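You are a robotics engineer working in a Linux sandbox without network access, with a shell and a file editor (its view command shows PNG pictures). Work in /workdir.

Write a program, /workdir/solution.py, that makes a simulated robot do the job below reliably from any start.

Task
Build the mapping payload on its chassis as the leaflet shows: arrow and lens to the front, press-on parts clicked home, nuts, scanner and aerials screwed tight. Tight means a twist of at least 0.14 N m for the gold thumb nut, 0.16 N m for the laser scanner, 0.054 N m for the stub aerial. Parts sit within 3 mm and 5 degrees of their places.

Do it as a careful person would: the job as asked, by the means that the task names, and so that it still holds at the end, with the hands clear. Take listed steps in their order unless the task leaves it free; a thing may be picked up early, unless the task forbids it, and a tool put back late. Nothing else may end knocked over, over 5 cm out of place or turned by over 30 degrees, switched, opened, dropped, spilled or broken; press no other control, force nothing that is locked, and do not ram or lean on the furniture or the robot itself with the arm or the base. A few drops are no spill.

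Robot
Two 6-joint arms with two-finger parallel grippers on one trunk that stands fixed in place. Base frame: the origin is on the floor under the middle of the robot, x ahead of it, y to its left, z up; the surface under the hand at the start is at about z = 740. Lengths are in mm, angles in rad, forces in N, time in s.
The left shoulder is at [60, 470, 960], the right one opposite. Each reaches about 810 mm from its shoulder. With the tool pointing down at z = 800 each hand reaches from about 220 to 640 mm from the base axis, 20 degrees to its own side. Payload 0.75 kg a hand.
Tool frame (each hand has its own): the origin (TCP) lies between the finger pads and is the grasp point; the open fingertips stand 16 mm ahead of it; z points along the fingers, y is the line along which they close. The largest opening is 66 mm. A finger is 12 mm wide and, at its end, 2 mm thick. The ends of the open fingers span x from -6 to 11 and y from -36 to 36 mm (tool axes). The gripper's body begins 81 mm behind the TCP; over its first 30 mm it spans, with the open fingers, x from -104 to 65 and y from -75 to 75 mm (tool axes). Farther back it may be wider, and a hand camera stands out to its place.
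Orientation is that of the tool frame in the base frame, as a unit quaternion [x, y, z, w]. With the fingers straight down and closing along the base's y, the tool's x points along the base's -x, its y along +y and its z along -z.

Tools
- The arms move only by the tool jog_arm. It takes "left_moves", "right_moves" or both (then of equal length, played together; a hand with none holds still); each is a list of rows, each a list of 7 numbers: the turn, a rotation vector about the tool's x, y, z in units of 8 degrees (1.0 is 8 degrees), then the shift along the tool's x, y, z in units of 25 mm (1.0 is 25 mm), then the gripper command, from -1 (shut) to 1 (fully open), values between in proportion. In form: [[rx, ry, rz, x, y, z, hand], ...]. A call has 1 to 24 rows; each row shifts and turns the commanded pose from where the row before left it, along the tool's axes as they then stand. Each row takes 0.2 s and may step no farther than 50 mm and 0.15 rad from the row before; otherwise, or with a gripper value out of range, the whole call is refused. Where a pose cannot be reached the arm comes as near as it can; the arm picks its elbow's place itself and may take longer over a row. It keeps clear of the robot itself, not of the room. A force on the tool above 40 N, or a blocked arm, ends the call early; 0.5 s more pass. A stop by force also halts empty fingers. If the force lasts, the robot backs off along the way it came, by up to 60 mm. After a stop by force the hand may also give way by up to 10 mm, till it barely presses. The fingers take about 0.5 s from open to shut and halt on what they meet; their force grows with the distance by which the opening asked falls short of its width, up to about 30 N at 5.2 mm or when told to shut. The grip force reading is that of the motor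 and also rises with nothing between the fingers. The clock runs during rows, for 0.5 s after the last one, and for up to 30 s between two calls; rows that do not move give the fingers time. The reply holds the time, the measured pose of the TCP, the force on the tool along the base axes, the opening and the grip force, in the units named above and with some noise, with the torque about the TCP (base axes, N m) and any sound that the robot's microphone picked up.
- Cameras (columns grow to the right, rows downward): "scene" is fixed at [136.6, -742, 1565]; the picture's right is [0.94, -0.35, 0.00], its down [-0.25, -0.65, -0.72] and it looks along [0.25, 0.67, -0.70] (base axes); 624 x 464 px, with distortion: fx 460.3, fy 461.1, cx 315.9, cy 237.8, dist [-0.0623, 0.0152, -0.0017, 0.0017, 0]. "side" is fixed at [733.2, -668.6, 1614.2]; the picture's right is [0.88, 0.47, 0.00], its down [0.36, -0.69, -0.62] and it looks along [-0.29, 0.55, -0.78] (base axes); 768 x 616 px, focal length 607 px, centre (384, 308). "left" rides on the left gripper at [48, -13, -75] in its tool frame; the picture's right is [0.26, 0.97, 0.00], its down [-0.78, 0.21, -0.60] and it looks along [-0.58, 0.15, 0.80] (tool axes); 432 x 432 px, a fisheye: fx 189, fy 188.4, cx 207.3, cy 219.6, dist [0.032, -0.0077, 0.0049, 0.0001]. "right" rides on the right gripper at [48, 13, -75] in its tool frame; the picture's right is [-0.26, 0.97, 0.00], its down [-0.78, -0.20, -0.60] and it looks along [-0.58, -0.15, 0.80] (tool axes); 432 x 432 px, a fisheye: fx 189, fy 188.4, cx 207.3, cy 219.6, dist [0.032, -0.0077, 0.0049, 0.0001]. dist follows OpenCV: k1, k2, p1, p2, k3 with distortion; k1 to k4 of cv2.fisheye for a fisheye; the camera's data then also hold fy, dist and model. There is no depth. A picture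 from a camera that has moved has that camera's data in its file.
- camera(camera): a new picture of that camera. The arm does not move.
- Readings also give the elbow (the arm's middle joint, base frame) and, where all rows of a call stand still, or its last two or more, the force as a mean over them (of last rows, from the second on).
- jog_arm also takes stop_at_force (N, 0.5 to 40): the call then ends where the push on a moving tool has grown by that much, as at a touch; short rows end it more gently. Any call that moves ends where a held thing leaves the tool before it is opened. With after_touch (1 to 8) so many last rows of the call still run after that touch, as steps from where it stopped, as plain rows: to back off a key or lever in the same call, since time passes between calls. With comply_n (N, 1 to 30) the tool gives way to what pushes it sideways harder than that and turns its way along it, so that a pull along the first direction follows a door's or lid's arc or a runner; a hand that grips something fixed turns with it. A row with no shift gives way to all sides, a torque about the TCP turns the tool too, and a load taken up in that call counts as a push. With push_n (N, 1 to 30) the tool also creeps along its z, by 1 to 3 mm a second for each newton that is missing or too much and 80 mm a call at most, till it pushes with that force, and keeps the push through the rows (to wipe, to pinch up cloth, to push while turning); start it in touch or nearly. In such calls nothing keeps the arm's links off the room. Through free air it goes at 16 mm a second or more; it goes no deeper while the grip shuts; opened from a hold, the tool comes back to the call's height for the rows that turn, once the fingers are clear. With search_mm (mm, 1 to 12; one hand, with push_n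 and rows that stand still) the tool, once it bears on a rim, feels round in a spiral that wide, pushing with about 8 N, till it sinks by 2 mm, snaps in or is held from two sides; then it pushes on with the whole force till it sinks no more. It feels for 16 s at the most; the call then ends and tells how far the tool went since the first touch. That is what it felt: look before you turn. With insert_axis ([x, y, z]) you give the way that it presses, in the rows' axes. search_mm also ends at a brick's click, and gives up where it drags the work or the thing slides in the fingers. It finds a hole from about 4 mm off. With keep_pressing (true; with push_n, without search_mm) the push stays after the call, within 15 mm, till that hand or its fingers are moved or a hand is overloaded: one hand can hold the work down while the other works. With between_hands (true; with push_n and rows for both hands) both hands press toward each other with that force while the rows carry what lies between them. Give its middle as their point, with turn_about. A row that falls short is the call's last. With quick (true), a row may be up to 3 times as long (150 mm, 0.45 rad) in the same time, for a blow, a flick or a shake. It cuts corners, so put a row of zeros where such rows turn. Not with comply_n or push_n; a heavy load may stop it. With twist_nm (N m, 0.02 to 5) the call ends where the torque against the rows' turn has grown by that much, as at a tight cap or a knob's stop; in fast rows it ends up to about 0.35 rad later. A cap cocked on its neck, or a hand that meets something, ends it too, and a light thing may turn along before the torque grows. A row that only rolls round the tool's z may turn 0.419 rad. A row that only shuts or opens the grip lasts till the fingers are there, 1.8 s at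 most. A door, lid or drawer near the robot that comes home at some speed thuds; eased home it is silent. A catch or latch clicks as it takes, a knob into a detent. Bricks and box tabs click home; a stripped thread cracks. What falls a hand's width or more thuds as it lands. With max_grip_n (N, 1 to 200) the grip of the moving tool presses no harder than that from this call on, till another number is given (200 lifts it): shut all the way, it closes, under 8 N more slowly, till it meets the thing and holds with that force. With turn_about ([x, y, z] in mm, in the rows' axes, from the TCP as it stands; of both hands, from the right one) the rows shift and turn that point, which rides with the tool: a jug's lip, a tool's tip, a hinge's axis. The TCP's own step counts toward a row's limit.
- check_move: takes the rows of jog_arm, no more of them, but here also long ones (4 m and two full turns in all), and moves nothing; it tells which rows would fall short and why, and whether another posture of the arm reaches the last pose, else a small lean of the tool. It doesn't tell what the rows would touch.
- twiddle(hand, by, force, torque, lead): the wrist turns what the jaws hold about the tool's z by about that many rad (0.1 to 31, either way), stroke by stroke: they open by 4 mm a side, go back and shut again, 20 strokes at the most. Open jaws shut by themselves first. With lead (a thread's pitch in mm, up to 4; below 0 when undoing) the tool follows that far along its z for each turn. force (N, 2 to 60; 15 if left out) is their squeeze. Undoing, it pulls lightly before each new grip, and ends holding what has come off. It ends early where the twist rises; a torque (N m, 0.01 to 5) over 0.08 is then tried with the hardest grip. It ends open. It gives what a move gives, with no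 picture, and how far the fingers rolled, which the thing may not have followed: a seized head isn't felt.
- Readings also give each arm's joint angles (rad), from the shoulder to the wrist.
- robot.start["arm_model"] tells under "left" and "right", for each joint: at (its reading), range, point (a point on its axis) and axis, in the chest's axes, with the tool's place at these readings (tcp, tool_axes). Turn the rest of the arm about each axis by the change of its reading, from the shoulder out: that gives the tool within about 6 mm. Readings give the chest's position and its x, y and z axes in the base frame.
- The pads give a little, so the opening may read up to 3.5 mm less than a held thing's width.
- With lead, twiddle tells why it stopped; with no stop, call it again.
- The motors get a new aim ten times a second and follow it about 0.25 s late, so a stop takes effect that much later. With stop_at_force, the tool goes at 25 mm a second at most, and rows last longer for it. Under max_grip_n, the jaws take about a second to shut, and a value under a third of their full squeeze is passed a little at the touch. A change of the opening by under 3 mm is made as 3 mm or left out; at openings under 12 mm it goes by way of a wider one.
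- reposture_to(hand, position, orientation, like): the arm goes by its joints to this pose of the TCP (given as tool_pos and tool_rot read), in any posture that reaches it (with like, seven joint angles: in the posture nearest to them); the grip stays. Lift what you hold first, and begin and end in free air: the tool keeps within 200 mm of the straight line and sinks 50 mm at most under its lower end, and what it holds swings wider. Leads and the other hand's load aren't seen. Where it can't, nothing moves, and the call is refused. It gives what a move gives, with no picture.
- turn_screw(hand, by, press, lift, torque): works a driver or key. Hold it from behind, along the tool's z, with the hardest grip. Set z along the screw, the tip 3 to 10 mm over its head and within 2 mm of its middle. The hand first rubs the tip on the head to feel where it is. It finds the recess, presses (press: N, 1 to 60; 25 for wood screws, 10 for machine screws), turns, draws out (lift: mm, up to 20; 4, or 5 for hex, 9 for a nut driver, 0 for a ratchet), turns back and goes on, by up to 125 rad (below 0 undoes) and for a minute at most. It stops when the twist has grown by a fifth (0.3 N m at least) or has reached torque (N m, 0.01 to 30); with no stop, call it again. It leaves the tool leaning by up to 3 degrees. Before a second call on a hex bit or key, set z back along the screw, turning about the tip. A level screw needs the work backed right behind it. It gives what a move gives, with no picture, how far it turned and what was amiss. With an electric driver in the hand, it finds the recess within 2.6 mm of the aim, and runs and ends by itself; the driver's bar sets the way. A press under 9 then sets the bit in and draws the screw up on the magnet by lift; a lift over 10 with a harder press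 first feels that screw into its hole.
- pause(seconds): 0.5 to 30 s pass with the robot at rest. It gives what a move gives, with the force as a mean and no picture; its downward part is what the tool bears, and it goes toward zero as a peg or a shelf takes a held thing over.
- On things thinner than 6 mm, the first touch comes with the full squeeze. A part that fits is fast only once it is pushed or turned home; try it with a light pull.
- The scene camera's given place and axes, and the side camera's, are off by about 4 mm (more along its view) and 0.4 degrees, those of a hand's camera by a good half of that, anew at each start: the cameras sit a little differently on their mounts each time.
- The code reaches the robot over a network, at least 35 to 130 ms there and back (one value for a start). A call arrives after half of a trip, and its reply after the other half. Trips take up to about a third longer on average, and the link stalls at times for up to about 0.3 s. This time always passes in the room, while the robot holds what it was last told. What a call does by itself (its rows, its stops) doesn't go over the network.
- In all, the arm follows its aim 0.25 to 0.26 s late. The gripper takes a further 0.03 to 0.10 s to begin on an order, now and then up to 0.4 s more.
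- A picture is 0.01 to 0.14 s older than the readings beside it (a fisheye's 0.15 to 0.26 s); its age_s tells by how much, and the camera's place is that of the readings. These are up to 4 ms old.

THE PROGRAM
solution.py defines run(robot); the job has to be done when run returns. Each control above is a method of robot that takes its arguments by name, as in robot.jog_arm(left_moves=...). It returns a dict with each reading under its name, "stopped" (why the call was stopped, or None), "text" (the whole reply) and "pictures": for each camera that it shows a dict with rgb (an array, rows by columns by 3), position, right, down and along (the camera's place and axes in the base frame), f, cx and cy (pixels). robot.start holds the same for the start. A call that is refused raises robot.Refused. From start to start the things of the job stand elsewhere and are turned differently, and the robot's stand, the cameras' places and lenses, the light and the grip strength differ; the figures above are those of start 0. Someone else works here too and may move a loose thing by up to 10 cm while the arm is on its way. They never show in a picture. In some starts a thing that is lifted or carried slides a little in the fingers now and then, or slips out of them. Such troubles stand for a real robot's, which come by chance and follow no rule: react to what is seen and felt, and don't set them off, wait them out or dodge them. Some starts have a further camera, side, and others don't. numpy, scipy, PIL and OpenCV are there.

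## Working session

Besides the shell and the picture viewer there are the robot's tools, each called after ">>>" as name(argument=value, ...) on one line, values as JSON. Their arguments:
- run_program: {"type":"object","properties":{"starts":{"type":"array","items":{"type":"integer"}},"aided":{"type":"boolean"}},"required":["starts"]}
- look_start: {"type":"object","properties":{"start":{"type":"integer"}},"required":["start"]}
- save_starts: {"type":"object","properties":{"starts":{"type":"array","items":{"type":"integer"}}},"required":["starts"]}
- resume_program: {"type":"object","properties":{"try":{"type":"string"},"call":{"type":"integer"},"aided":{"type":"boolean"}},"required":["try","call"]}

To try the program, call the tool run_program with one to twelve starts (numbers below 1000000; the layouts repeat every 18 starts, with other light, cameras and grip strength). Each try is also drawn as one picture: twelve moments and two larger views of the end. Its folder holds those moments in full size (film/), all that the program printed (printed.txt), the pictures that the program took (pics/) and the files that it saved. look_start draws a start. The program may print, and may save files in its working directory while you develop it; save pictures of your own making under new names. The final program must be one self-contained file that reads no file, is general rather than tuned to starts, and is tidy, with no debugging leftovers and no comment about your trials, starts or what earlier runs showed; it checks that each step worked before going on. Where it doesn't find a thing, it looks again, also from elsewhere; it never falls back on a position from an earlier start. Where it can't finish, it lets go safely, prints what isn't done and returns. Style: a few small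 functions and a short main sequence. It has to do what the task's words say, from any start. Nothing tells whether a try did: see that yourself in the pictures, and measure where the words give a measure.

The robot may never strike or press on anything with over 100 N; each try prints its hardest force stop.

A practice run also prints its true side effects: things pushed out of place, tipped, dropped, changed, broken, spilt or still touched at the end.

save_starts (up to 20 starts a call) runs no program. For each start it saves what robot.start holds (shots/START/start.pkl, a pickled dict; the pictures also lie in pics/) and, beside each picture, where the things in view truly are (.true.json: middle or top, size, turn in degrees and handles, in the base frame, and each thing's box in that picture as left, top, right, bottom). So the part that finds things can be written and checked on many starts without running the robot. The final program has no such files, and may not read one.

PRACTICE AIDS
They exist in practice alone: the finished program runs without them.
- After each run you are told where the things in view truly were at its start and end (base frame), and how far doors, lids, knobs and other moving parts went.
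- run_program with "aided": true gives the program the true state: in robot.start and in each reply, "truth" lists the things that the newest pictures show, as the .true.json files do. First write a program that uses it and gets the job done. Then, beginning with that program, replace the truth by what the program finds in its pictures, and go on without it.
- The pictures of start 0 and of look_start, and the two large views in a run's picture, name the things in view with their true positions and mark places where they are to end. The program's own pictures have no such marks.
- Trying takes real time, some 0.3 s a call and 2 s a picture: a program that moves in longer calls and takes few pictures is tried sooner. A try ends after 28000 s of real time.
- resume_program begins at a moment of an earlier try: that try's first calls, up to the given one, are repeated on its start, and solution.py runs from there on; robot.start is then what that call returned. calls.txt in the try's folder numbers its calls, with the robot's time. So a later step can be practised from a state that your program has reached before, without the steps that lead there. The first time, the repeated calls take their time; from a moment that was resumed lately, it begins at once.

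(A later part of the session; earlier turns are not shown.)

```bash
s=s.replace("def strain(hand, tools):","def strain(hand, tools, caution):").replace("np.exp(-leeway(joints) / 0.15)","np.exp(-leeway(joints) / caution)")
s=s.replace("strain(hand, self.tools[free]) + near + costs[free % len(costs)] / 2","strain(hand, self.tools[free], self.caution) + near + costs[free % len(costs)] / 2\n        self.each += 0.5 * thing.setbacks * world.whims.random(self.each.shape)")
s=s.replace('''with the cost of holding it there for each arm and grip."""
''','''with the cost of holding it there for each arm and grip; after setbacks, other grips get a chance."""

    caution = 0.15
''')
s=s.replace('''the longer the clockwise stroke that it allows."""
''','''the longer the clockwise stroke that it allows."""

    caution = 0.3
''')
s=s.replace('''    def stroke(self, arm, grip):
        return self.strokes[arm, :, grip][self.each[arm].reshape(len(self.parts), -1)[:, grip].argmin()]
''','''    def hold(self, arm, grip):
        variant = self.each[arm].reshape(len(self.parts), -1)[:, grip].argmin()
        return super().hold(arm, grip)._replace(stroke=self.strokes[arm, variant, grip])
''')
s=s.replace('collections.namedtuple("Hold", "hand grip part")','collections.namedtuple("Hold", "hand grip part stroke", defaults=[0])')
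s=s.replace('''grips((0, 0, 10), 40, ALONG_X, floor=4) + grips((0, 0, 10), 40, ALONG_Y, floor=4)''','''grips((0, 0, 10), 42, ALONG_X + ALONG_Y, floor=4)''')
s=s.replace('''for g in grips((0, y, 28), 4.6, ALL_ROUND, inset=12)]''','''for azimuth in ALL_ROUND
                for g in grips((0, y, 28), 4.6, [azimuth], inset=12, cost=3 * np.sin(np.radians(azimuth)) ** 2)]''')
open(p,'w').write(s)
p='src/e_world.py'; s=open(p).read()
s=s.replace('''        self.doubt = np.diag(np.tile(ARM_SPREAD, 2) ** 2 + 1e-14)
''','''        self.doubt = np.diag(np.tile(ARM_SPREAD, 2) ** 2 + 1e-14)
        self.whims = np.random.default_rng(2)
''')
open(p,'w').write(s)

p='src/h_skills.py'; s=open(p).read()
s=s.replace('''def glide(hand, goal, pace=0.025, rest=1, free=True):
    """Takes the tool straight to a pose."""
    hand.follow([hand.joints_for(pose) for pose in line(hand.pose, goal)[1:]], pace, rest, free)
''','''def glide(hand, goal, rest=1, free=True):
    """Takes the tool straight to a pose, through free air or else into touch."""
    hand.follow([hand.joints_for(pose) for pose in line(hand.pose, goal)[1:]], 0.028, rest, None if free else 0.0)
''').replace("pace=0.07)","0.085)")
s=s.replace('''    return [world.fit(picture, thing) for thing in things]
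''','''    return [(world.fit_load if thing and thing.holder else world.fit)(picture, thing) for thing in things]


def other(world, hand):
    return world.hands[hand is world.hands[0]]
''')
s=s.replace("if (world.fit(picture, chassis, pose) or 0) >= 0.3:","if world.fit(picture, chassis, pose) >= 0.3:")
s=s.replace('''def park(world, hand):
    sign = np.sign(SHOULDER[hand.side][1])
    spot = shift(300, 450 * sign, 960) @ DOWN
    if norm(hand.pose[:3, 3] - spot[:3, 3]) > 40:
        travel(world, hand, spot)
''','''def parked(hand):
    return norm(hand.pose[:3, 3] - PARKING[hand.side][:3, 3]) < 40


def park(world, hand):
    if not parked(hand):
        travel(world, hand, PARKING[hand.side])
''')
s=s.replace('''def height_map(world, margin):''','''PARKING = {side: shift(300, 450 * np.sign(shoulder[1]), 960) @ DOWN for side, shoulder in SHOULDER.items()}


def height_map(world, margin):''')
s=s.replace('''    """Pictures of the hand's half of the table."""
    pictures = []
''','''    """Pictures of the hand's half of the table."""
    pictures = []
    park(world, other(world, hand))
''')
s+='''

def get_bearings(world):
    """Learns the errors of both arms, and where everything lies."""
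    pictures = []
    for hand in world.hands:
        park(world, other(world, hand))
        find_chassis(world, hand)
        calibrate(world, hand)
        pictures += survey(world, hand)
    take_stock(world, pictures)


def close_ups(world, point, distance, count=2):
    """Pictures of a point from several sides, by the arm that is better placed for them."""
    offers = []
    for hand in world.hands:
        views = (viewpoint(world, hand, point, far * distance, swing, 15) for far in (1, 1.3, 1.7) for swing in (25, -25, 0))
        poses = list(itertools.islice((pose for pose in views if pose is not None), count))
        cost = abs(norm((point - SHOULDER[hand.side])[:2]) - 380) + 100 * parked(hand) - 500 * len(poses)
        offers.append((cost, hand, sorted(poses, key=lambda pose: norm(pose[:3, 3] - hand.pose[:3, 3]))))
    _, hand, poses = min(offers, key=lambda offer: offer[0])
    park(world, other(world, hand))
    pictures = []
    for pose in poses:
        travel(world, hand, pose)
        pictures.append(world.shoot(hand))
    return pictures


def inspect(world, thing):
    """Looks at a loose part from near by, to see just how it lies; tells whether it is still there."""
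    pictures = close_ups(world, thing.centre, max(150, 2 * thing.shape.radius))
    thing.lost = True
    sights, spot = sights_of(world, pictures), under(ground_of(world, thing.centre, 60), thing.centre)
    ways = [shift(*-spot) @ thing.pose] + usual_ways(thing.kind)[1:] + attitudes(thing.kind)
    find = posed(sights, thing.kind, spot, ways) if sights else Find(0, None)
    quality = confirmed(world, sights, thing, find.pose) if find.score > 0 else 0
    note(world, "inspect", thing.kind, 10 * find.score / thing.shape.radius ** 2, quality, truly(world, thing))
    thing.lost = quality < 0.35
    return not thing.lost


def search(world, thing):
    """Looks for a lost part round where it was last seen, and then all over the table."""
    last = np.r_[np.clip(thing.centre[:2], *world.table), TABLE_Z]
    for reach in (160, np.inf):
        pictures = close_ups(world, last, 250, 3) if reach < np.inf else [p for hand in world.hands for p in survey(world, hand)]
        sights, ways = sights_of(world, pictures), usual_ways(thing.kind) + attitudes(thing.kind)[1:]
        for find in candidates(sights, ground_of(world, last, reach), thing.kind, ways, 1)[:2] if sights else ():
            note(world, "search", thing.kind, reach, 10 * find.score / thing.shape.radius ** 2, find.pose[:3, 3])
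            if find.score > 0:
                world.reset(thing, find.pose, spread(4, 1, 1, 8))
                if inspect(world, thing):
                    return
    raise Setback(f"the {thing.kind} is nowhere to be seen")
'''
open(p,'w').write(s)
E
cat > src/i_handle.py <<'E'
# ----------------------------------------------------------------------------
# Taking parts up, setting them down and pressing them home
# ----------------------------------------------------------------------------

def take(world, thing, hold):
    """Grips a part and lifts it."""
    hand, grip = hold.hand, hold.grip
    park(world, other(world, hand))
    thing.place = thing.place @ min(variants(thing.kind), key=lambda v: norm(difference(thing.pose @ v, hold.part)[3:]))
    hand.opening = min(grip.width + 14, 66)
    clear = carry(thing.pose, thing.shape.points)[:, 2].max() - carry(thing.pose @ grip.pose, TIP)[2]
    travel(world, hand, shift(z=clear + 22) @ thing.pose @ grip.pose)
    if look(world, hand, thing)[0] < 0.3:
        raise Setback(f"the {thing.kind} is not where it was")
    glide(hand, shift(z=12) @ thing.pose @ grip.pose)
    look(world, hand, thing)
    miss = settle(hand, thing.pose @ grip.pose, TIP, (1.3, 1.0))
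    quality = look(world, hand, thing)[0]
    note(world, "at", thing.kind, hand.side, "miss", miss, "q", quality)
    if norm(miss) > 4:
        raise Setback(f"the fingers do not get round the {thing.kind}")
    hand.grip(0)
    if not 0.55 * grip.width - 2 < hand.gap < grip.width + 8:
        raise Setback(f"the fingers missed the {thing.kind}")
    centred = inverse(hand.pose) @ thing.pose
    centred[1, 3] -= carry(centred @ grip.pose, TIP)[1]
    world.reset(thing, hand.pose @ centred, spread(0.3, 0.3, 1, 1), hand)
    world.loosen(thing, 2.0 if thing.kind == "damper" else 0.8, 4)
    hand.load = thing
    glide(hand, shift(z=30) @ hand.pose)
    quality = look(world, hand, thing)[0]
    note(world, "held", quality, difference(centred, thing.place) * DEG, "gap", hand.gap, "of", grip.width)
    if quality < 0.18:
        raise Setback(f"the {thing.kind} lies askew in the fingers")


def bent(hand, point, force):
    """How far the joints give when the tool pushes straight down on a point."""
    return jacobian(hand.side, hand.true_joints, point)[2] * -force / 1000 / STIFFNESS


def bear(hand, point, force, rest=3):
    """Pushes straight down on a point, from where the joints were last led."""
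    aim = hand.aimed(hand.goal, hand.way) + bent(hand, point, force)
    hand.send([(hand.aim + aim) / 2] * (rest > 0) + [aim] * max(rest, 1))


def relax(hand):
    """Takes the push off, and leaves the tool where it is."""
    hand.goal, hand.way = hand.joints.copy(), np.zeros(6)
    hand.send(np.linspace(hand.aim, hand.aimed(hand.goal, hand.way), 3)[1:])


def let_go(world, hand, slack=8):
    """Opens the fingers and lifts them off what they held."""
    relax(hand)
    if hand.load:
        world.reset(hand.load, hand.load.pose, spread(1.5, 1.5, 2, 3))
    hand.load = None
    hand.grip(hand.gap + 2 + slack)
    glide(hand, shift(z=30) @ hand.pose)


def set_down(world, thing, hold):
    """Puts the held part on the table."""
    hand = hold.hand
    travel(world, hand, shift(z=20) @ hold.part @ inverse(thing.place))
    look(world, hand, thing)
    glide(hand, shift(z=6) @ hold.part @ inverse(thing.place))
    glide(hand, shift(z=-1) @ hold.part @ inverse(thing.place), free=False)
    bear(hand, thing.centre, 1.5)
    note(world, "set down", difference(hold.part, thing.pose) * DEG)
    where = thing.pose[:2, 3] - hold.part[:2, 3]
    let_go(world, hand, 12)
    world.reset(thing, shift(*where) @ hold.part, spread(2.5, 0.2, 0.3, 8))
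    quality = look(world, hand, thing)[0]
    note(world, "lies", quality, truly(world, thing))
    if quality < 0.4:
        raise Setback(f"the {thing.kind} did not stay as it was put")


def put_aside(world, hand):
    """Puts the held part on an open spot of the table, by whatever grip it is held."""
    thing, arm = hand.load, world.hands.index(hand)
    grip = [Grip(inverse(thing.place), hand.gap, 0)]
    stations = sorted((Station(world, thing, pose, 12, grip) for pose in rests(world, thing)), key=lambda station: station.cost[arm, 0])
    station = min((station.check() for station in stations[:12]), key=lambda station: station.cost[arm, 0], default=None)
    if station and np.isfinite(station.cost[arm, 0]):
        return set_down(world, thing, station.hold(arm, 0))
    spot = min(free_spots(world, thing)[0], key=lambda spot: abs(norm(spot - SHOULDER[hand.side][:2]) - 380))
    pose = shift(*spot, TABLE_Z) @ turn("z", heading(spot - SHOULDER[hand.side][:2])) @ DOWN @ thing.place
    bottom = min(carry(pose, thing.shape.points)[:, 2].min(), TABLE_Z - TIP[2] - 1)
    return set_down(world, thing, Hold(hand, None, shift(z=TABLE_Z - bottom) @ pose))


def bring(world, thing, goal):
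    """Takes a part up by a grip that suits its seat, putting it down to grip it anew if need be."""
    for _ in range(5):
        leg = plan(world, thing, goal)
        note(world, "PLAN", thing.kind, leg.cost, leg.take.hand.side, leg.last, (leg.take.part @ leg.take.grip.pose)[:3, 2], (leg.put.part @ leg.put.grip.pose)[:3, 2], leg.put.part[:3, 3])
        if not np.isfinite(leg.cost):
            break
        take(world, thing, leg.take)
        if leg.last:
            return leg.put
        set_down(world, thing, leg.put)
    raise Setback(f"there is no way to grip the {thing.kind}")


class Fitting:
    """A held part on its way into its seat on a base. Offsets count outward from the arm, across, and up."""

    def __init__(self, world, thing, base, seat, rim):
        self.world, self.thing, self.base, self.seat, self.hand = world, thing, base, seat, thing.holder
        self.rim, self.top, self.clicks = rim, rim - 0.8, world.clicks
        self.axes = turn("z", heading((base.pose @ seat)[:3, 3] - SHOULDER[self.hand.side]))[:3, :3]

    def tool(self, *offset):
        return shift(*self.axes @ offset) @ self.base.pose @ self.seat @ inverse(self.thing.place)

    @property
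    def offset(self):
        return (self.thing.pose - self.base.pose @ self.seat)[:3, 3] @ self.axes

    @property
    def snapped(self):
        return self.world.clicks > self.clicks

    def look(self):
        qualities = look(self.world, self.hand, self.thing, self.base)
        note(self.world, "look", *qualities, self.offset, truly(self.world, self.thing))
        return min(qualities)

    def lean_on(self, force, *offset, rest=1):
        """Leads the part to an offset while it bears down."""
        goal = self.hand.joints_for(self.tool(*offset))
        self.hand.way = np.where(np.abs(goal - self.hand.goal) > 3e-4, np.sign(goal - self.hand.goal), self.hand.way)
        self.hand.way[1], self.hand.goal = 1, goal
        bear(self.hand, self.thing.pose[:3, 3], force, rest)

    def sweep(self, lane, reach, force=3.0):
        """Sets the part on the rim short of the opening and slides it outward; tells whether it went in."""
        rim, hand = self.rim, self.hand
        glide(hand, self.tool(-reach - 1, lane, rim + 3))
        lane -= np.clip(self.offset[1] - lane, -1, 1) / 2
        glide(hand, self.tool(-reach - 0.5, lane, rim - 2), rest=0, free=False)
        self.lean_on(force, -reach - 0.5, lane, min(self.offset[2], rim - 1))
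        track = [self.offset]
        for ahead in np.arange(-reach + 0.5, reach + 4):
            self.top = max(self.top, self.offset[2])
            blocked = self.offset[0] < ahead - 4.5 and self.offset[2] < rim - 0.5
            if self.snapped or blocked or self.offset[2] < min(self.top - 2.2, rim) or self.offset[0] > reach:
                break
            self.lean_on(force, ahead, lane, self.offset[2], rest=0)
            track.append(self.offset)
        note(self.world, "sweep", lane, " ".join("(%.1f %.1f %.1f)" % tuple(t) for t in track), self.snapped, blocked)
        return self.snapped or blocked or self.offset[2] < min(self.top - 2.2, rim)

    def sink(self):
        """Follows the part down as far as it goes under a light push; tells whether it is seen to be in."""
        hand = self.hand
        while self.offset[2] > 2.5 and not self.snapped:
            height = self.offset[2]
            glide(hand, self.tool(*self.offset[:2], max(height - 8, 1)), rest=0, free=False)
            bear(hand, self.thing.pose[:3, 3], 3)
            note(self.world, "sink", self.offset, hand.force)
            if self.offset[2] > height - 1:
                break
        hand.goal = hand.joints.copy()
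        self.look()
        return self.snapped or (norm(self.offset[:2]) < 2.5 and self.offset[2] < min(self.rim + 0.5, 10))

    def enter(self):
        """Comes near in stages, looking at the part and its base, and feels for the opening lane by lane."""
        travel(self.world, self.hand, self.tool(-6, 0, self.rim + 25))
        self.look()
        for lane, reach in [(0, 3), (1.8, 3), (-1.8, 3), (0.6, 4.5), (-0.6, 4.5), (3.4, 4), (-3.4, 4)]:
            glide(self.hand, self.tool(-reach - 3, lane, self.rim + 9))
            self.look()
            if self.sweep(lane, reach) and self.sink():
                return
            glide(self.hand, self.tool(*self.offset[:2], self.rim + 12), rest=0, free=False)
        raise Setback(f"the {self.thing.kind} does not go in")


def force_home(world, hand, point, most, clicks):
    """Pushes down on a point harder and harder, till the count of clicks is reached."""
    start = hand.pose
    for force in range(6, most + 1, 3):
        if world.clicks >= clicks or hand.stopped or norm(hand.force) > 33:
            break
        bear(hand, point, force)
        note(world, "push", force, difference(start, hand.pose)[:3], hand.force, world.clicks, (hand.stopped or "")[:60])


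def pokes(thing, spot):
    """Tool poses that set the lowest corner of the shut fingertips on a spot of a part."""
    out = [Grip(shift(*spot) @ turn("z", azimuth) @ turn("y", lean) @ DOWN @ shift(*-TIP + [np.clip(lean / 3, -4.6, 4.6), 0, 0]), 0, 0)
           for azimuth in ALL_ROUND for lean in range(-60, 61, 5)]
    return clear_of(out, thing.shape.skin[thing.shape.skin[:, 2] > spot[2] + 1], 0, 2.5)


def push_on(world, thing, spot, most, clicks):
    """Presses on a spot of a part with the shut fingertips, if they can get at it."""
    station = Station(world, thing, thing.pose, 0, pokes(thing, spot)).check()
    if not np.isfinite(station.cost.min()):
        return
    hand, grip = station.hold(*lowest(station.cost))[:2]
    park(world, other(world, hand))
    hand.opening = 0
    travel(world, hand, shift(z=20) @ thing.pose @ grip.pose)
    look(world, hand, thing)
    settle(hand, shift(z=3) @ thing.pose @ grip.pose, TIP, (1.2, 2.0))
    glide(hand, shift(z=-1) @ thing.pose @ grip.pose, rest=0, free=False)
    force_home(world, hand, carry(thing.pose, spot), most, clicks)
    relax(hand)
    glide(hand, shift(z=25) @ hand.pose)
E
cat > src/j_screw.py <<'E'
# ----------------------------------------------------------------------------
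# Screwing: strokes about the upright axis of the thread, with the tool leaning as need be
# ----------------------------------------------------------------------------

Thread = collections.namedtuple("Thread", "pitch turns twist squeeze")
THREADS = {"nut": Thread(0.8, 6, 0.14, 200), "scanner": Thread(1.27, 4, 0.16, 14), "aerial": Thread(0.7, 3, 0.054, 200)}


def about(point, degrees):
    return shift(*point) @ turn("z", degrees) @ shift(*-point)


def swing(hand, tool, pivot, start, end, push=None):
    """Turns a tool pose about an upright axis from one angle to another."""
    angles = start + (end - start) * eased(int(abs(end - start) / 7.4) + 4)
    hand.lead([hand.joints_for(about(pivot, angle) @ tool) for angle in angles], 0, push)


def twist(hand):
    """The torque against a clockwise turn about the upright, as the wrist feels it."""
    return hand.torque @ hand.pose[:3, 2] / hand.pose[2, 2]


def screw(world, fitting, hold):
    """Turns a part that stands on its thread, stroke by stroke, till it is tight."""
    thing, hand, thread = fitting.thing, fitting.hand, THREADS[fitting.thing.kind]
    width, height, twists, firm = hand.gap, fitting.offset[2], [], 0
    for count in itertools.count(1):
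        stroke, pivot = min(hold.stroke, 60) if firm else hold.stroke, thing.pose[:3, 3]
        tool = hand.pose
        swing(hand, tool, pivot, 0, -stroke, bent(hand, pivot, 3 if count * hold.stroke < 500 else 0.5))
        turns = count * hold.stroke / 360
        twists.append(twist(hand))
        rise = twists[-1] - np.median(twists[:max(len(twists) // 2, 1)])
        firm = firm + 1 if rise > 1.25 * thread.twist and turns > thread.turns - 1.5 else 0
        note(world, "stroke", count, turns, "twist", twists[-1], rise, "lag", (hand.joints - hand.aim)[5] * 1e3, difference(about(pivot, -stroke) @ tool, hand.pose) * DEG, hand.force, hand.gap, (hand.stopped or "")[:50])
        if firm == 2 or turns > thread.turns + 2.5:
            break
        if hand.load:
            world.attach(thing, fitting.base, shift(z=height) @ fitting.seat, spread(0.3, 1.5, 0.5, 0.1))
            hand.load = None
        thing.place = shift(z=-np.clip(fitting.offset[2], 0, thread.pitch * stroke / 360)) @ thing.place
        hand.grip(width + 10)
        tool = thing.pose @ hold.grip.pose
        swing(hand, tool, pivot, -stroke, 0)
        if count % 2:
            world.doubt[thing.slot, thing.slot] += spread(0, 0.4, 0, 0)
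            fitting.look()
        miss = carry(hand.pose, TIP) - carry(thing.pose @ hold.grip.pose, TIP)
        if norm(miss) > 1.5:
            glide(hand, thing.pose @ hold.grip.pose)
        note(world, "regrip", miss, carry(hand.pose, TIP) - carry(thing.pose @ hold.grip.pose, TIP))
        hand.grip(0, max_grip_n=thread.squeeze)
    hand.grip(width + 10, max_grip_n=200)
    let_go(world, hand, 0)
    if firm < 2:
        raise Setback(f"the {thing.kind} does not get tight")
E
cat > src/k_job.py <<'E'
# ----------------------------------------------------------------------------
# The job: each part, what it goes on, its seat there, and how far above the seat it meets the rim
# ----------------------------------------------------------------------------

Step = collections.namedtuple("Step", "kind base seat rim")
JOB = (
    [Step("damper", "chassis", shift(x, y, PLATE_Z), 6) for x, y in DAMPER_PINS]
    + [Step("deck", "chassis", shift(z=PLATE_Z + 16), 5.5),
       Step("board", "deck", shift(z=3), 4.6),
       Step("heat sink", "board", shift(z=9.3), 6.7),
       Step("fan", "heat sink", shift(z=13.8), 3.6),
       Step("camera", "deck", shift(0, -78, 3), 4.5),
       Step("motion sensor", "deck", shift(0, 79, 3), 4.5),
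       Step("bridge", "deck", shift(z=3), 58.6)]
    + [Step("nut", "bridge", shift(0, y, 45.5), 13) for y in DECK_STUDS]
    + [Step("scanner", "bridge", shift(z=45.5), 7.5),
       Step("drive", "chassis", shift(-54, 0, PLATE_Z), 11.7)]
    + [Step("marker", "chassis", shift(x, y, PLATE_Z + height), 4.5) for x, y, height in POSTS]
    + [Step("aerial", "chassis", shift(x, y, PLATE_Z + 3.7), 7.3) for x, y in AERIAL_STUDS])

CLICKING = ("damper", "board", "fan", "camera", "drive", "marker")
TOPS = {"damper": [(0, 0, 21.2)], "deck": [(0, 0, 3)], "board": [(0, 0, 9.3)], "heat sink": [(0, 0, 13.3)], "fan": [(0, 0, 10.3)],
        "camera": [(0, 0, 29.6)], "motion sensor": [(0, 0, 19.5)], "bridge": [(0, 0, 53)], "drive": [(0, 0, 43.7)], "marker": [(0, 0, 21)]}


def misfit(fitting):
    """How far the released part is seen to be off its seat at the worst, sideways and upward."""
    thing, seat = fitting.thing, fitting.base.pose @ fitting.seat
    points = thing.shape.points * ([1, 1, 1] if SYMMETRY.get(thing.kind, 360) else [0, 0, 1])
    misses = carry(thing.pose, points) - carry(seat, points)
    note(fitting.world, "misfit", norm(misses[:, :2]).max(), misses[:, 2].max(), truly(fitting.world, thing))
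    return norm(misses[:, :2]).max(), misses[:, 2].max()


def press(world, fitting):
    """Presses a part that is in its opening home, lets go, and sees to it that it sits."""
    thing, hand = fitting.thing, fitting.hand
    clicking = thing.kind in CLICKING
    force_home(world, hand, thing.pose[:3, 3], 15 if clicking else 6, fitting.clicks + 1)
    let_go(world, hand)
    seen = fitting.look()
    across, up = misfit(fitting)
    if not fitting.snapped and (seen < 0.3 or across > 3):
        raise Setback(f"the {thing.kind} is not on its seat")
    if not fitting.snapped and (clicking or up > 2.5):
        for spot in TOPS[thing.kind]:
            push_on(world, thing, spot, 33 if clicking else 12, fitting.clicks + 1)
    for part in reversed([part for part in world.built if part.kind in TOPS]):
        if world.clicks < fitting.clicks:
            push_on(world, part, TOPS[part.kind][0], 24, fitting.clicks)
    if clicking and not fitting.snapped:
        raise Setback(f"the {thing.kind} does not click home")


def install(world, thing, step):
    base = next(part for part in world.things if part.kind == step.base)
    if thing.lost or not inspect(world, thing):
        search(world, thing)
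    goal = (Turning if step.kind in THREADS else Station)(world, thing, base.pose @ step.seat, 8).check()
    hold = bring(world, thing, goal)
    fitting = Fitting(world, thing, base, step.seat @ inverse(goal.pose) @ hold.part, step.rim)
    fitting.enter()
    if step.kind in THREADS:
        screw(world, fitting, hold)
    else:
        press(world, fitting)
    world.attach(thing, base, fitting.seat, spread(0.5, 0.6, 0.4, 0.4))
    world.built.append(thing)
    fitting.look()


def recover(world):
    """Frees both hands: what they hold goes back on the table."""
    for hand in world.hands:
        for _ in range(3):
            with contextlib.suppress(Setback):
                if not hand.load and hand.opening == 0 and hand.gap > 1.5:
                    hand.grip(hand.gap + 12, max_grip_n=200)
                if not parked(hand):
                    glide(hand, shift(z=np.clip(950 - hand.pose[2, 3], 0, 70)) @ hand.pose, free=False)
                    hand.anchor()
                if hand.load:
                    look(world, hand, hand.load)
                    put_aside(world, hand)
                break


def build(world, step):
    """Builds one part in, with several tries; tells whether that worked."""
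    seat = (next(part for part in world.things if part.kind == step.base).pose @ step.seat)[:3, 3]
    for _ in range(8):
        loose = [part for part in world.things if part.kind == step.kind and part not in world.built]
        thing = min(loose, key=lambda part: norm(part.centre - seat) + 200 * (part.setbacks // 3))
        try:
            install(world, thing, step)
            return True
        except Setback as setback:
            note(world, "SETBACK", setback)
            thing.setbacks += 1
            recover(world)
    return False


def run(robot):
    world, left = World(robot), list(JOB)
    try:
        get_bearings(world)
        while left and build(world, left[0]):
            left.pop(0)
    except Setback as setback:
        print(f"Stopped: {setback}.")
    recover(world)
    for hand in world.hands:
        with contextlib.suppress(Setback):
            park(world, hand)
    print("Not built in: " + ", ".join(step.kind for step in left) + "." if left else "The payload is built.")
E
python3 - <<'E'
p='/workdir/src/e_world.py'; s=open(p).read()
s=s.replace("self.holder, self.built, self.lost, self.setbacks = None, False, False, 0","self.holder, self.lost, self.setbacks = None, False, 0")
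s=s.replace("self.robot, self.things, self.chassis, self.table = robot, [], None, None","self.robot, self.things, self.built, self.chassis, self.table = robot, [], [], None, None")
open(p,'w').write(s)
p='/workdir/harness.py'; s=open(p).read()
s=s.replace("before=(thing or pic.hand).pose.copy(); cam0=w.camera_pose(pic.hand); w.surprise=-1; q=_fit(w,pic,thing,*a,**k)\n    if isinstance(w.robot,Logged):","before=(thing or pic.hand).pose.copy(); cam0=w.camera_pose(pic.hand); w.surprise=-1; q=_fit(w,pic,thing,*a,**k)\n    if isinstance(w.robot,Logged) and k.get('learn',True):")
s=s.replace("w.robot.put(what='fit',side","w.robot.put(what='fit',shot=getattr(pic,'shot',None),side")
s=s.replace("World.fit=_logfit","""World.fit=_logfit
_shoot=World.shoot
def _logshoot(w,hand):
    p=_shoot(w,hand); p.shot=w.robot.n; return p
World.shoot=_logshoot
DEG=np.array([1,1,1,57.3,57.3,57.3])
def truly(w,x):
    c=[t for t in getattr(w.robot,'truth',[]) if NAMES.get(t['name'])==x.kind]
    if not c: return ''
    t=min(c,key=lambda t:norm(np.array(t['centre'])-x.centre)); T=truth_pose(t)[1]
    return 'TRUE %s d%s yaw %.0f(%.0f) tilt %.0f(%.0f) foot %.0f'%(np.int32(t['centre']),np.int32((x.centre-t['centre']).round()),t['yaw'],wrapped(np.degrees(difference(T,x.pose)[5]),SYMMETRY.get(x.kind,360) or 360),t['tilt'],np.degrees(np.arccos(x.pose[2,2].clip(-1,1))),t['foot_top_z'][0])""")
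s=s.replace("def note(w,*a):\n","def note(w,*a):\n    if not isinstance(w.robot,Logged): return\n")
s=s.replace("            if r.get('truth'): s.truth=listed(r['truth'])","            if r.get('truth'): s.truth=listed(r['truth'])\n            if r.get('heard') or r.get('stopped'): open('notes.txt','a').write('%d %.0fs ** %s %s\\n'%(s.n,s.clock,r.get('heard'),(r.get('stopped') or '')[:150]))")
s=s[:s.index("def said(h)")]+'''def run(robot):
    rb=Logged(robot)
    try: experiment(rb)
    except Exception: print(traceback.format_exc()[-700:])
'''
open(p,'w').write(s)
E
cat > e9.py <<'E'
def experiment(rb):
    if rb.start['clock']>0:
        w,ex=load(rb,CK); first=ex['step']; exec(PRE)
    else:
        w=World(rb); rb.world=w; get_bearings(w); first=0
        for x in w.things: note(w,'stock',x.kind,'LOST' if x.lost else '',x.centre,truly(w,x))
    done=[]
    for i in (STEPS or range(first,len(JOB))):
        save(w,'step%d'%i,step=i)
        if not build(w,JOB[i]): print('FAILED at',i,JOB[i].kind); break
    save(w,'end',step=i+1); recover(w)
    for h in w.hands: park(w,h)
    print('setbacks',[(x.kind,x.setbacks) for x in w.things if x.setbacks],'clicks',w.clicks,'cpu %.0f'%time.process_time())
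CK=None; STEPS=None; PRE=''
E
(python3 t9.py 026_start{0,1,2,3} > /tmp/a.txt 2>&1 & python3 t9.py 026_start{4,5,6,7,8} > /tmp/b.txt 2>&1; wait); cat /tmp/a.txt /tmp/b.txt | cut -c1-220; python3 build.py e9.py; python3 -m pyflakes solution.py 2>&1 | head
```

```text
026_start0 11s [ 198. -600.  858.  600.] deck  z741 tilt13; mark [ 315 -276  740]; mark [ 367 -225  740]
026_start1 10s [ 198. -600.  858.  572.] deck !![-3 -2  1]179 z748 tilt1; damp !![-8 -3  0]-178; mark [ 297 -101  740]; mark [ 626 -227  740]
026_start2 11s [ 198. -600.  858.  572.] deck  z741 tilt4; mark [329 -87 740]; mark [ 317 -495  740]
026_start3 11s [ 210. -600.  858.  600.] deck  z739 tilt20; mark [ 462 -184  740]; mark [ 203 -381  740]
026_start4 11s [ 198. -600.  858.  600.] deck  z740 tilt4; damp !![ 1 -1  0]159; mark [ 288 -201  740]; mark [ 360 -153  740]
026_start5 10s [ 198. -600.  858.  568.] deck  z740 tilt2; moti !![-5 -1  0]178; damp !![-9 -4  0]-176; mark [ 563 -320  740]; mark [569  28 740]
026_start6 11s [ 198. -600.  858.  600.] deck  z742 tilt0; damp !![-9 -3  0]-178; mark [601 -79 740]; mark [ 476 -444  740]
026_start7 12s [ 198. -564.  858.  600.] deck  z740 tilt20; damp !![-8  6  0]-179; mark [ 265 -170  740]; mark [ 336 -354  740]
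026_start8 10s [ 198. -572.  858.  600.] deck  z751 tilt2; moti !![3 0 0]180; damp !![-1 -1  0]179; mark [599  20 740]; mark [276 -31 740]
2179 lines
python3.13: No module named pyflakes
```

```bash
cd /workdir && ls -la && wc -l src/* && cat build.py harness.py e9.py
```

```text
total 448
drwxr-xr-x  9 agent agent   4096 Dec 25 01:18 .
drwxr-xr-x 22 root  root    4096 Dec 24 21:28 ..
-rw-r--r--  1 agent agent   1103 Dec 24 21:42 a1.py
-rw-r--r--  1 agent agent    530 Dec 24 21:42 a2.py
-rw-r--r--  1 agent agent    619 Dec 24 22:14 a3.py
-rw-r--r--  1 agent agent    632 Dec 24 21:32 an0.py
-rw-r--r--  1 agent agent   4008 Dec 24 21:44 base0.py
-rw-r--r--  1 agent agent    603 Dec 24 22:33 build.py
-rw-r--r--  1 agent agent   2904 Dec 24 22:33 dev.py
drwxr-xr-x  2 agent agent   4096 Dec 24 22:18 dims
-rw-r--r--  1 agent agent    256 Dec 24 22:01 dims_mount_left.npy
-rw-r--r--  1 agent agent    256 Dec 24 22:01 dims_mount_right.npy
-rw-r--r--  1 agent agent   1571 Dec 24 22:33 e1.py
-rw-r--r--  1 agent agent   1233 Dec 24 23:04 e2.py
-rw-r--r--  1 agent agent   1316 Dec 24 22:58 e3.py
-rw-r--r--  1 agent agent   2858 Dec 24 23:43 e4.py
-rw-r--r--  1 agent agent   1167 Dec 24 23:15 e5.py
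-rw-r--r--  1 agent agent    499 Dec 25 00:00 e6.py
-rw-r--r--  1 agent agent   4819 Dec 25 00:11 e7.py
-rw-r--r--  1 agent agent    369 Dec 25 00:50 e8.py
-rw-r--r--  1 agent agent    654 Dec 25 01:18 e9.py
-rw-r--r--  1 agent agent   2126 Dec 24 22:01 fitall.py
-rw-r--r--  1 agent agent    322 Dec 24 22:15 g1.py
-rw-r--r--  1 agent agent    399 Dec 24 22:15 g2.py
-rw-r--r--  1 agent agent   3975 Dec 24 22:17 g3.py
-rw-r--r--  1 agent agent   1434 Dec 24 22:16 g4.py
-rw-r--r--  1 agent agent   2587 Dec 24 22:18 g5.py
-rw-r--r--  1 agent agent    901 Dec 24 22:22 g6.py
-rw-r--r--  1 agent agent    681 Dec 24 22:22 g7.py
-rw-r--r--  1 agent agent   2758 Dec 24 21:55 geo.py
-rw-r--r--  1 agent agent   1296 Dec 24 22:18 handm.py
-rw-r--r--  1 agent agent   4310 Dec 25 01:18 harness.py
-rw-r--r--  1 agent agent  78621 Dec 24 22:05 k1.pkl
-rw-r--r--  1 agent agent    948 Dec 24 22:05 k1.py
-rw-r--r--  1 agent agent   3146 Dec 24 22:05 k2.py
-rw-r--r--  1 agent agent    819 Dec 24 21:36 leaf.py
-rw-r--r--  1 agent agent   2321 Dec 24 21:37 leaf2.py
-rw-r--r--  1 agent agent    466 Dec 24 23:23 lg.py
drwxr-xr-x  2 agent agent   4096 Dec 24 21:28 pics
-rw-r--r--  1 agent agent   1523 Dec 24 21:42 plot.py
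-rw-r--r--  1 agent agent   9193 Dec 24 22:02 pm.py
-rw-r--r--  1 agent agent    284 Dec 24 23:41 q.py
drwxr-xr-x 54 agent agent   4096 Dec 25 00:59 runs
drwxr-xr-x 20 agent agent   4096 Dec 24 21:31 shots
-rw-r--r--  1 agent agent    443 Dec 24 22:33 show.py
-rw-r--r--  1 agent agent    656 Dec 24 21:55 show1.py
-rw-r--r--  1 agent agent 108321 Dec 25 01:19 solution.py
drwxr-xr-x  2 agent agent   4096 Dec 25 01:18 src
drwxr-xr-x  3 agent agent   4096 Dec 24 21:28 start0
-rw-r--r--  1 agent agent   1598 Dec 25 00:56 sv.py
-rw-r--r--  1 agent agent   1996 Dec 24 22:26 t1.py
-rw-r--r--  1 agent agent    987 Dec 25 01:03 t10.py
-rw-r--r--  1 agent agent   1317 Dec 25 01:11 t11.py
-rw-r--r--  1 agent agent   2231 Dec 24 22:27 t2.py
-rw-r--r--  1 agent agent   1943 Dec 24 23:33 t3.py
-rw-r--r--  1 agent agent    392 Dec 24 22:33 t4.py
-rw-r--r--  1 agent agent    699 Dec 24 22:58 t5.py
-rw-r--r--  1 agent agent    678 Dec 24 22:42 t6.py
-rw-r--r--  1 agent agent    617 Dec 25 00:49 t7.py
-rw-r--r--  1 agent agent    494 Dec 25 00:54 t8.py
-rw-r--r--  1 agent agent   1450 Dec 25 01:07 t9.py
drwxr-xr-x  2 agent agent   4096 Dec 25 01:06 v
   203 src/a_geometry.py
   154 src/b_parts.py
   177 src/c_camera.py
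   166 src/d_arm.py
   284 src/e_world.py
   245 src/f_find.py
   267 src/g_plan.py
   195 src/h_skills.py
   217 src/i_handle.py
    57 src/j_screw.py
   116 src/k_job.py
  2081 total
"""python3 build.py [exp-file]: writes solution.py from src (and the dev harness when an experiment is named)."""
import glob,sys
parts=sorted(glob.glob('/workdir/src/[a-y]_*.py'))
text='\n\n'.join(open(f).read().strip('\n')+'\n' for f in parts)
if len(sys.argv)>1:
    text="import os\nos.environ['OMP_NUM_THREADS']=os.environ['OPENBLAS_NUM_THREADS']='1'\n"+text+'\n\n'+open('/workdir/harness.py').read()+'\n\n'+open(sys.argv[1]).read()
    for a in sys.argv[2:]: text+='\n'+a+'\n'
compile(text,'solution.py','exec'); open('/workdir/solution.py','w').write(text); print(len(text.splitlines()),'lines')
# ---- development harness (logging, checkpoints, truth) ----
import pickle,time,io,traceback
np.set_printoptions(precision=2,suppress=True,linewidth=200)
NAMES={'marker ball':'marker','sensor deck':'deck','red heat sink':'heat sink','orange motion sensor':'motion sensor','blue bridge':'bridge','blue damper':'damper','computer board':'board','small fan':'fan','white camera':'camera','gold thumb nut':'nut','laser scanner':'scanner','red data drive':'drive','stub aerial':'aerial'}
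def truth_pose(t):
    k=NAMES[t['name']]; sh=SHAPES[k]; R=turn('z',t['yaw']+90)
    if t['tilt']>80 and k in LYING: R=turn('z',t['yaw']+{'damper':180,'drive':270,'camera':180}[k])@LYING[k]; R[:3,3]=0
    T=shift(*t['centre'])@R@shift(*-sh.centre)
    if k not in('deck','aerial'): T[2,3]=740+(LYING[k][2,3] if t['tilt']>80 and k in LYING else 0)
    return k,T
def listed(t): return t['things'] if isinstance(t,dict) else (t or [])
class Logged:
    def __init__(s,robot,n=0):
        s.robot=robot; s.start=robot.start; s.Refused=robot.Refused; s.n=n; s.f=open('log.pkl','wb'); s.world=None; s.truth=listed(robot.start.get('truth')); s.clock=0
    def put(s,**k): pickle.dump(dict(n=s.n,**k),s.f); s.f.flush()
    def __getattr__(s,name):
        if name.startswith('_'): raise AttributeError(name)
        def call(**k):
            r=getattr(s.robot,name)(**k); s.n+=1; s.clock=r.get('clock',s.clock)
            if r.get('truth'): s.truth=listed(r['truth'])
            if r.get('heard') or r.get('stopped'): open('notes.txt','a').write('%d %.0fs ** %s %s\n'%(s.n,s.clock,r.get('heard'),(r.get('stopped') or '')[:150]))
            s.put(what=name,args=k,reply={a:b for a,b in r.items() if a!='pictures' or name=='camera'},aims={h.side:h.aim.copy() for h in s.world.hands} if s.world else None)
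            return r
        return call
_fit=World.fit
def _logfit(w,pic,thing,*a,**k):
    before=(thing or pic.hand).pose.copy(); cam0=w.camera_pose(pic.hand); w.surprise=-1; q=_fit(w,pic,thing,*a,**k)
    if isinstance(w.robot,Logged) and k.get('learn',True):
        w.robot.put(what='fit',shot=getattr(pic,'shot',None),side=pic.hand.side,kind=thing.kind if thing else 'fingers',q=q,surprise=w.surprise,before=before,cam0=cam0,after=(thing or pic.hand).pose.copy(),cam=w.camera_pose(pic.hand),
            tool=pic.hand.pose.copy(),gap=pic.hand.gap,things=[(t.kind,t.pose.copy()) for t in w.things if not t.lost],index=[t for t in w.things if not t.lost].index(thing) if thing else -1)
    return q
World.fit=_logfit
_shoot=World.shoot
def _logshoot(w,hand):
    p=_shoot(w,hand); p.shot=w.robot.n; return p
World.shoot=_logshoot
DEG=np.array([1,1,1,57.3,57.3,57.3])
def truly(w,x):
    c=[t for t in getattr(w.robot,'truth',[]) if NAMES.get(t['name'])==x.kind]
    if not c: return ''
    t=min(c,key=lambda t:norm(np.array(t['centre'])-x.centre)); T=truth_pose(t)[1]
    return 'TRUE %s d%s yaw %.0f(%.0f) tilt %.0f(%.0f) foot %.0f'%(np.int32(t['centre']),np.int32((x.centre-t['centre']).round()),t['yaw'],wrapped(np.degrees(difference(T,x.pose)[5]),SYMMETRY.get(x.kind,360) or 360),t['tilt'],np.degrees(np.arccos(x.pose[2,2].clip(-1,1))),t['foot_top_z'][0])
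def note(w,*a):
    if not isinstance(w.robot,Logged): return
    t=' '.join(('%.2f'%x if isinstance(x,float) else str(x)) for x in a); w.robot.put(what='note',text=t)
    with open('notes.txt','a') as f: f.write('%d %.0fs %s\n'%(w.robot.n,w.robot.clock,t))
class _P(pickle.Pickler):
    def persistent_id(s,o):
        if isinstance(o,Logged): return ('robot',)
        if isinstance(o,Shape):
            for k,v in SHAPES.items():
                if v is o: return ('shape',k)
        if isinstance(o,type) and o.__name__ in('World','Hand','Thing','Shape','Solid','Grip','Hold','Leg'): return ('class',o.__name__)
def save(w,name,**extra):
    with open('ck_%s.pkl'%name,'wb') as f: _P(f).dump((w.robot.n,w,extra))
    note(w,'CHECKPOINT',name,'call',w.robot.n)
def load(rb,path):
    class U(pickle.Unpickler):
        def persistent_load(s,p): return rb if p[0]=='robot' else SHAPES[p[1]] if p[0]=='shape' else globals()[p[1]]
    n,w,extra=U(open(path,'rb')).load()
    if isinstance(rb,Logged): rb.n=n; rb.world=w
    return w,extra
def run(robot):
    rb=Logged(robot)
    try: experiment(rb)
    except Exception: print(traceback.format_exc()[-700:])
def experiment(rb):
    if rb.start['clock']>0:
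        w,ex=load(rb,CK); first=ex['step']; exec(PRE)
    else:
        w=World(rb); rb.world=w; get_bearings(w); first=0
        for x in w.things: note(w,'stock',x.kind,'LOST' if x.lost else '',x.centre,truly(w,x))
    done=[]
    for i in (STEPS or range(first,len(JOB))):
        save(w,'step%d'%i,step=i)
        if not build(w,JOB[i]): print('FAILED at',i,JOB[i].kind); break
    save(w,'end',step=i+1); recover(w)
    for h in w.hands: park(w,h)
    print('setbacks',[(x.kind,x.setbacks) for x in w.things if x.setbacks],'clicks',w.clicks,'cpu %.0f'%time.process_time())
CK=None; STEPS=None; PRE=''
```

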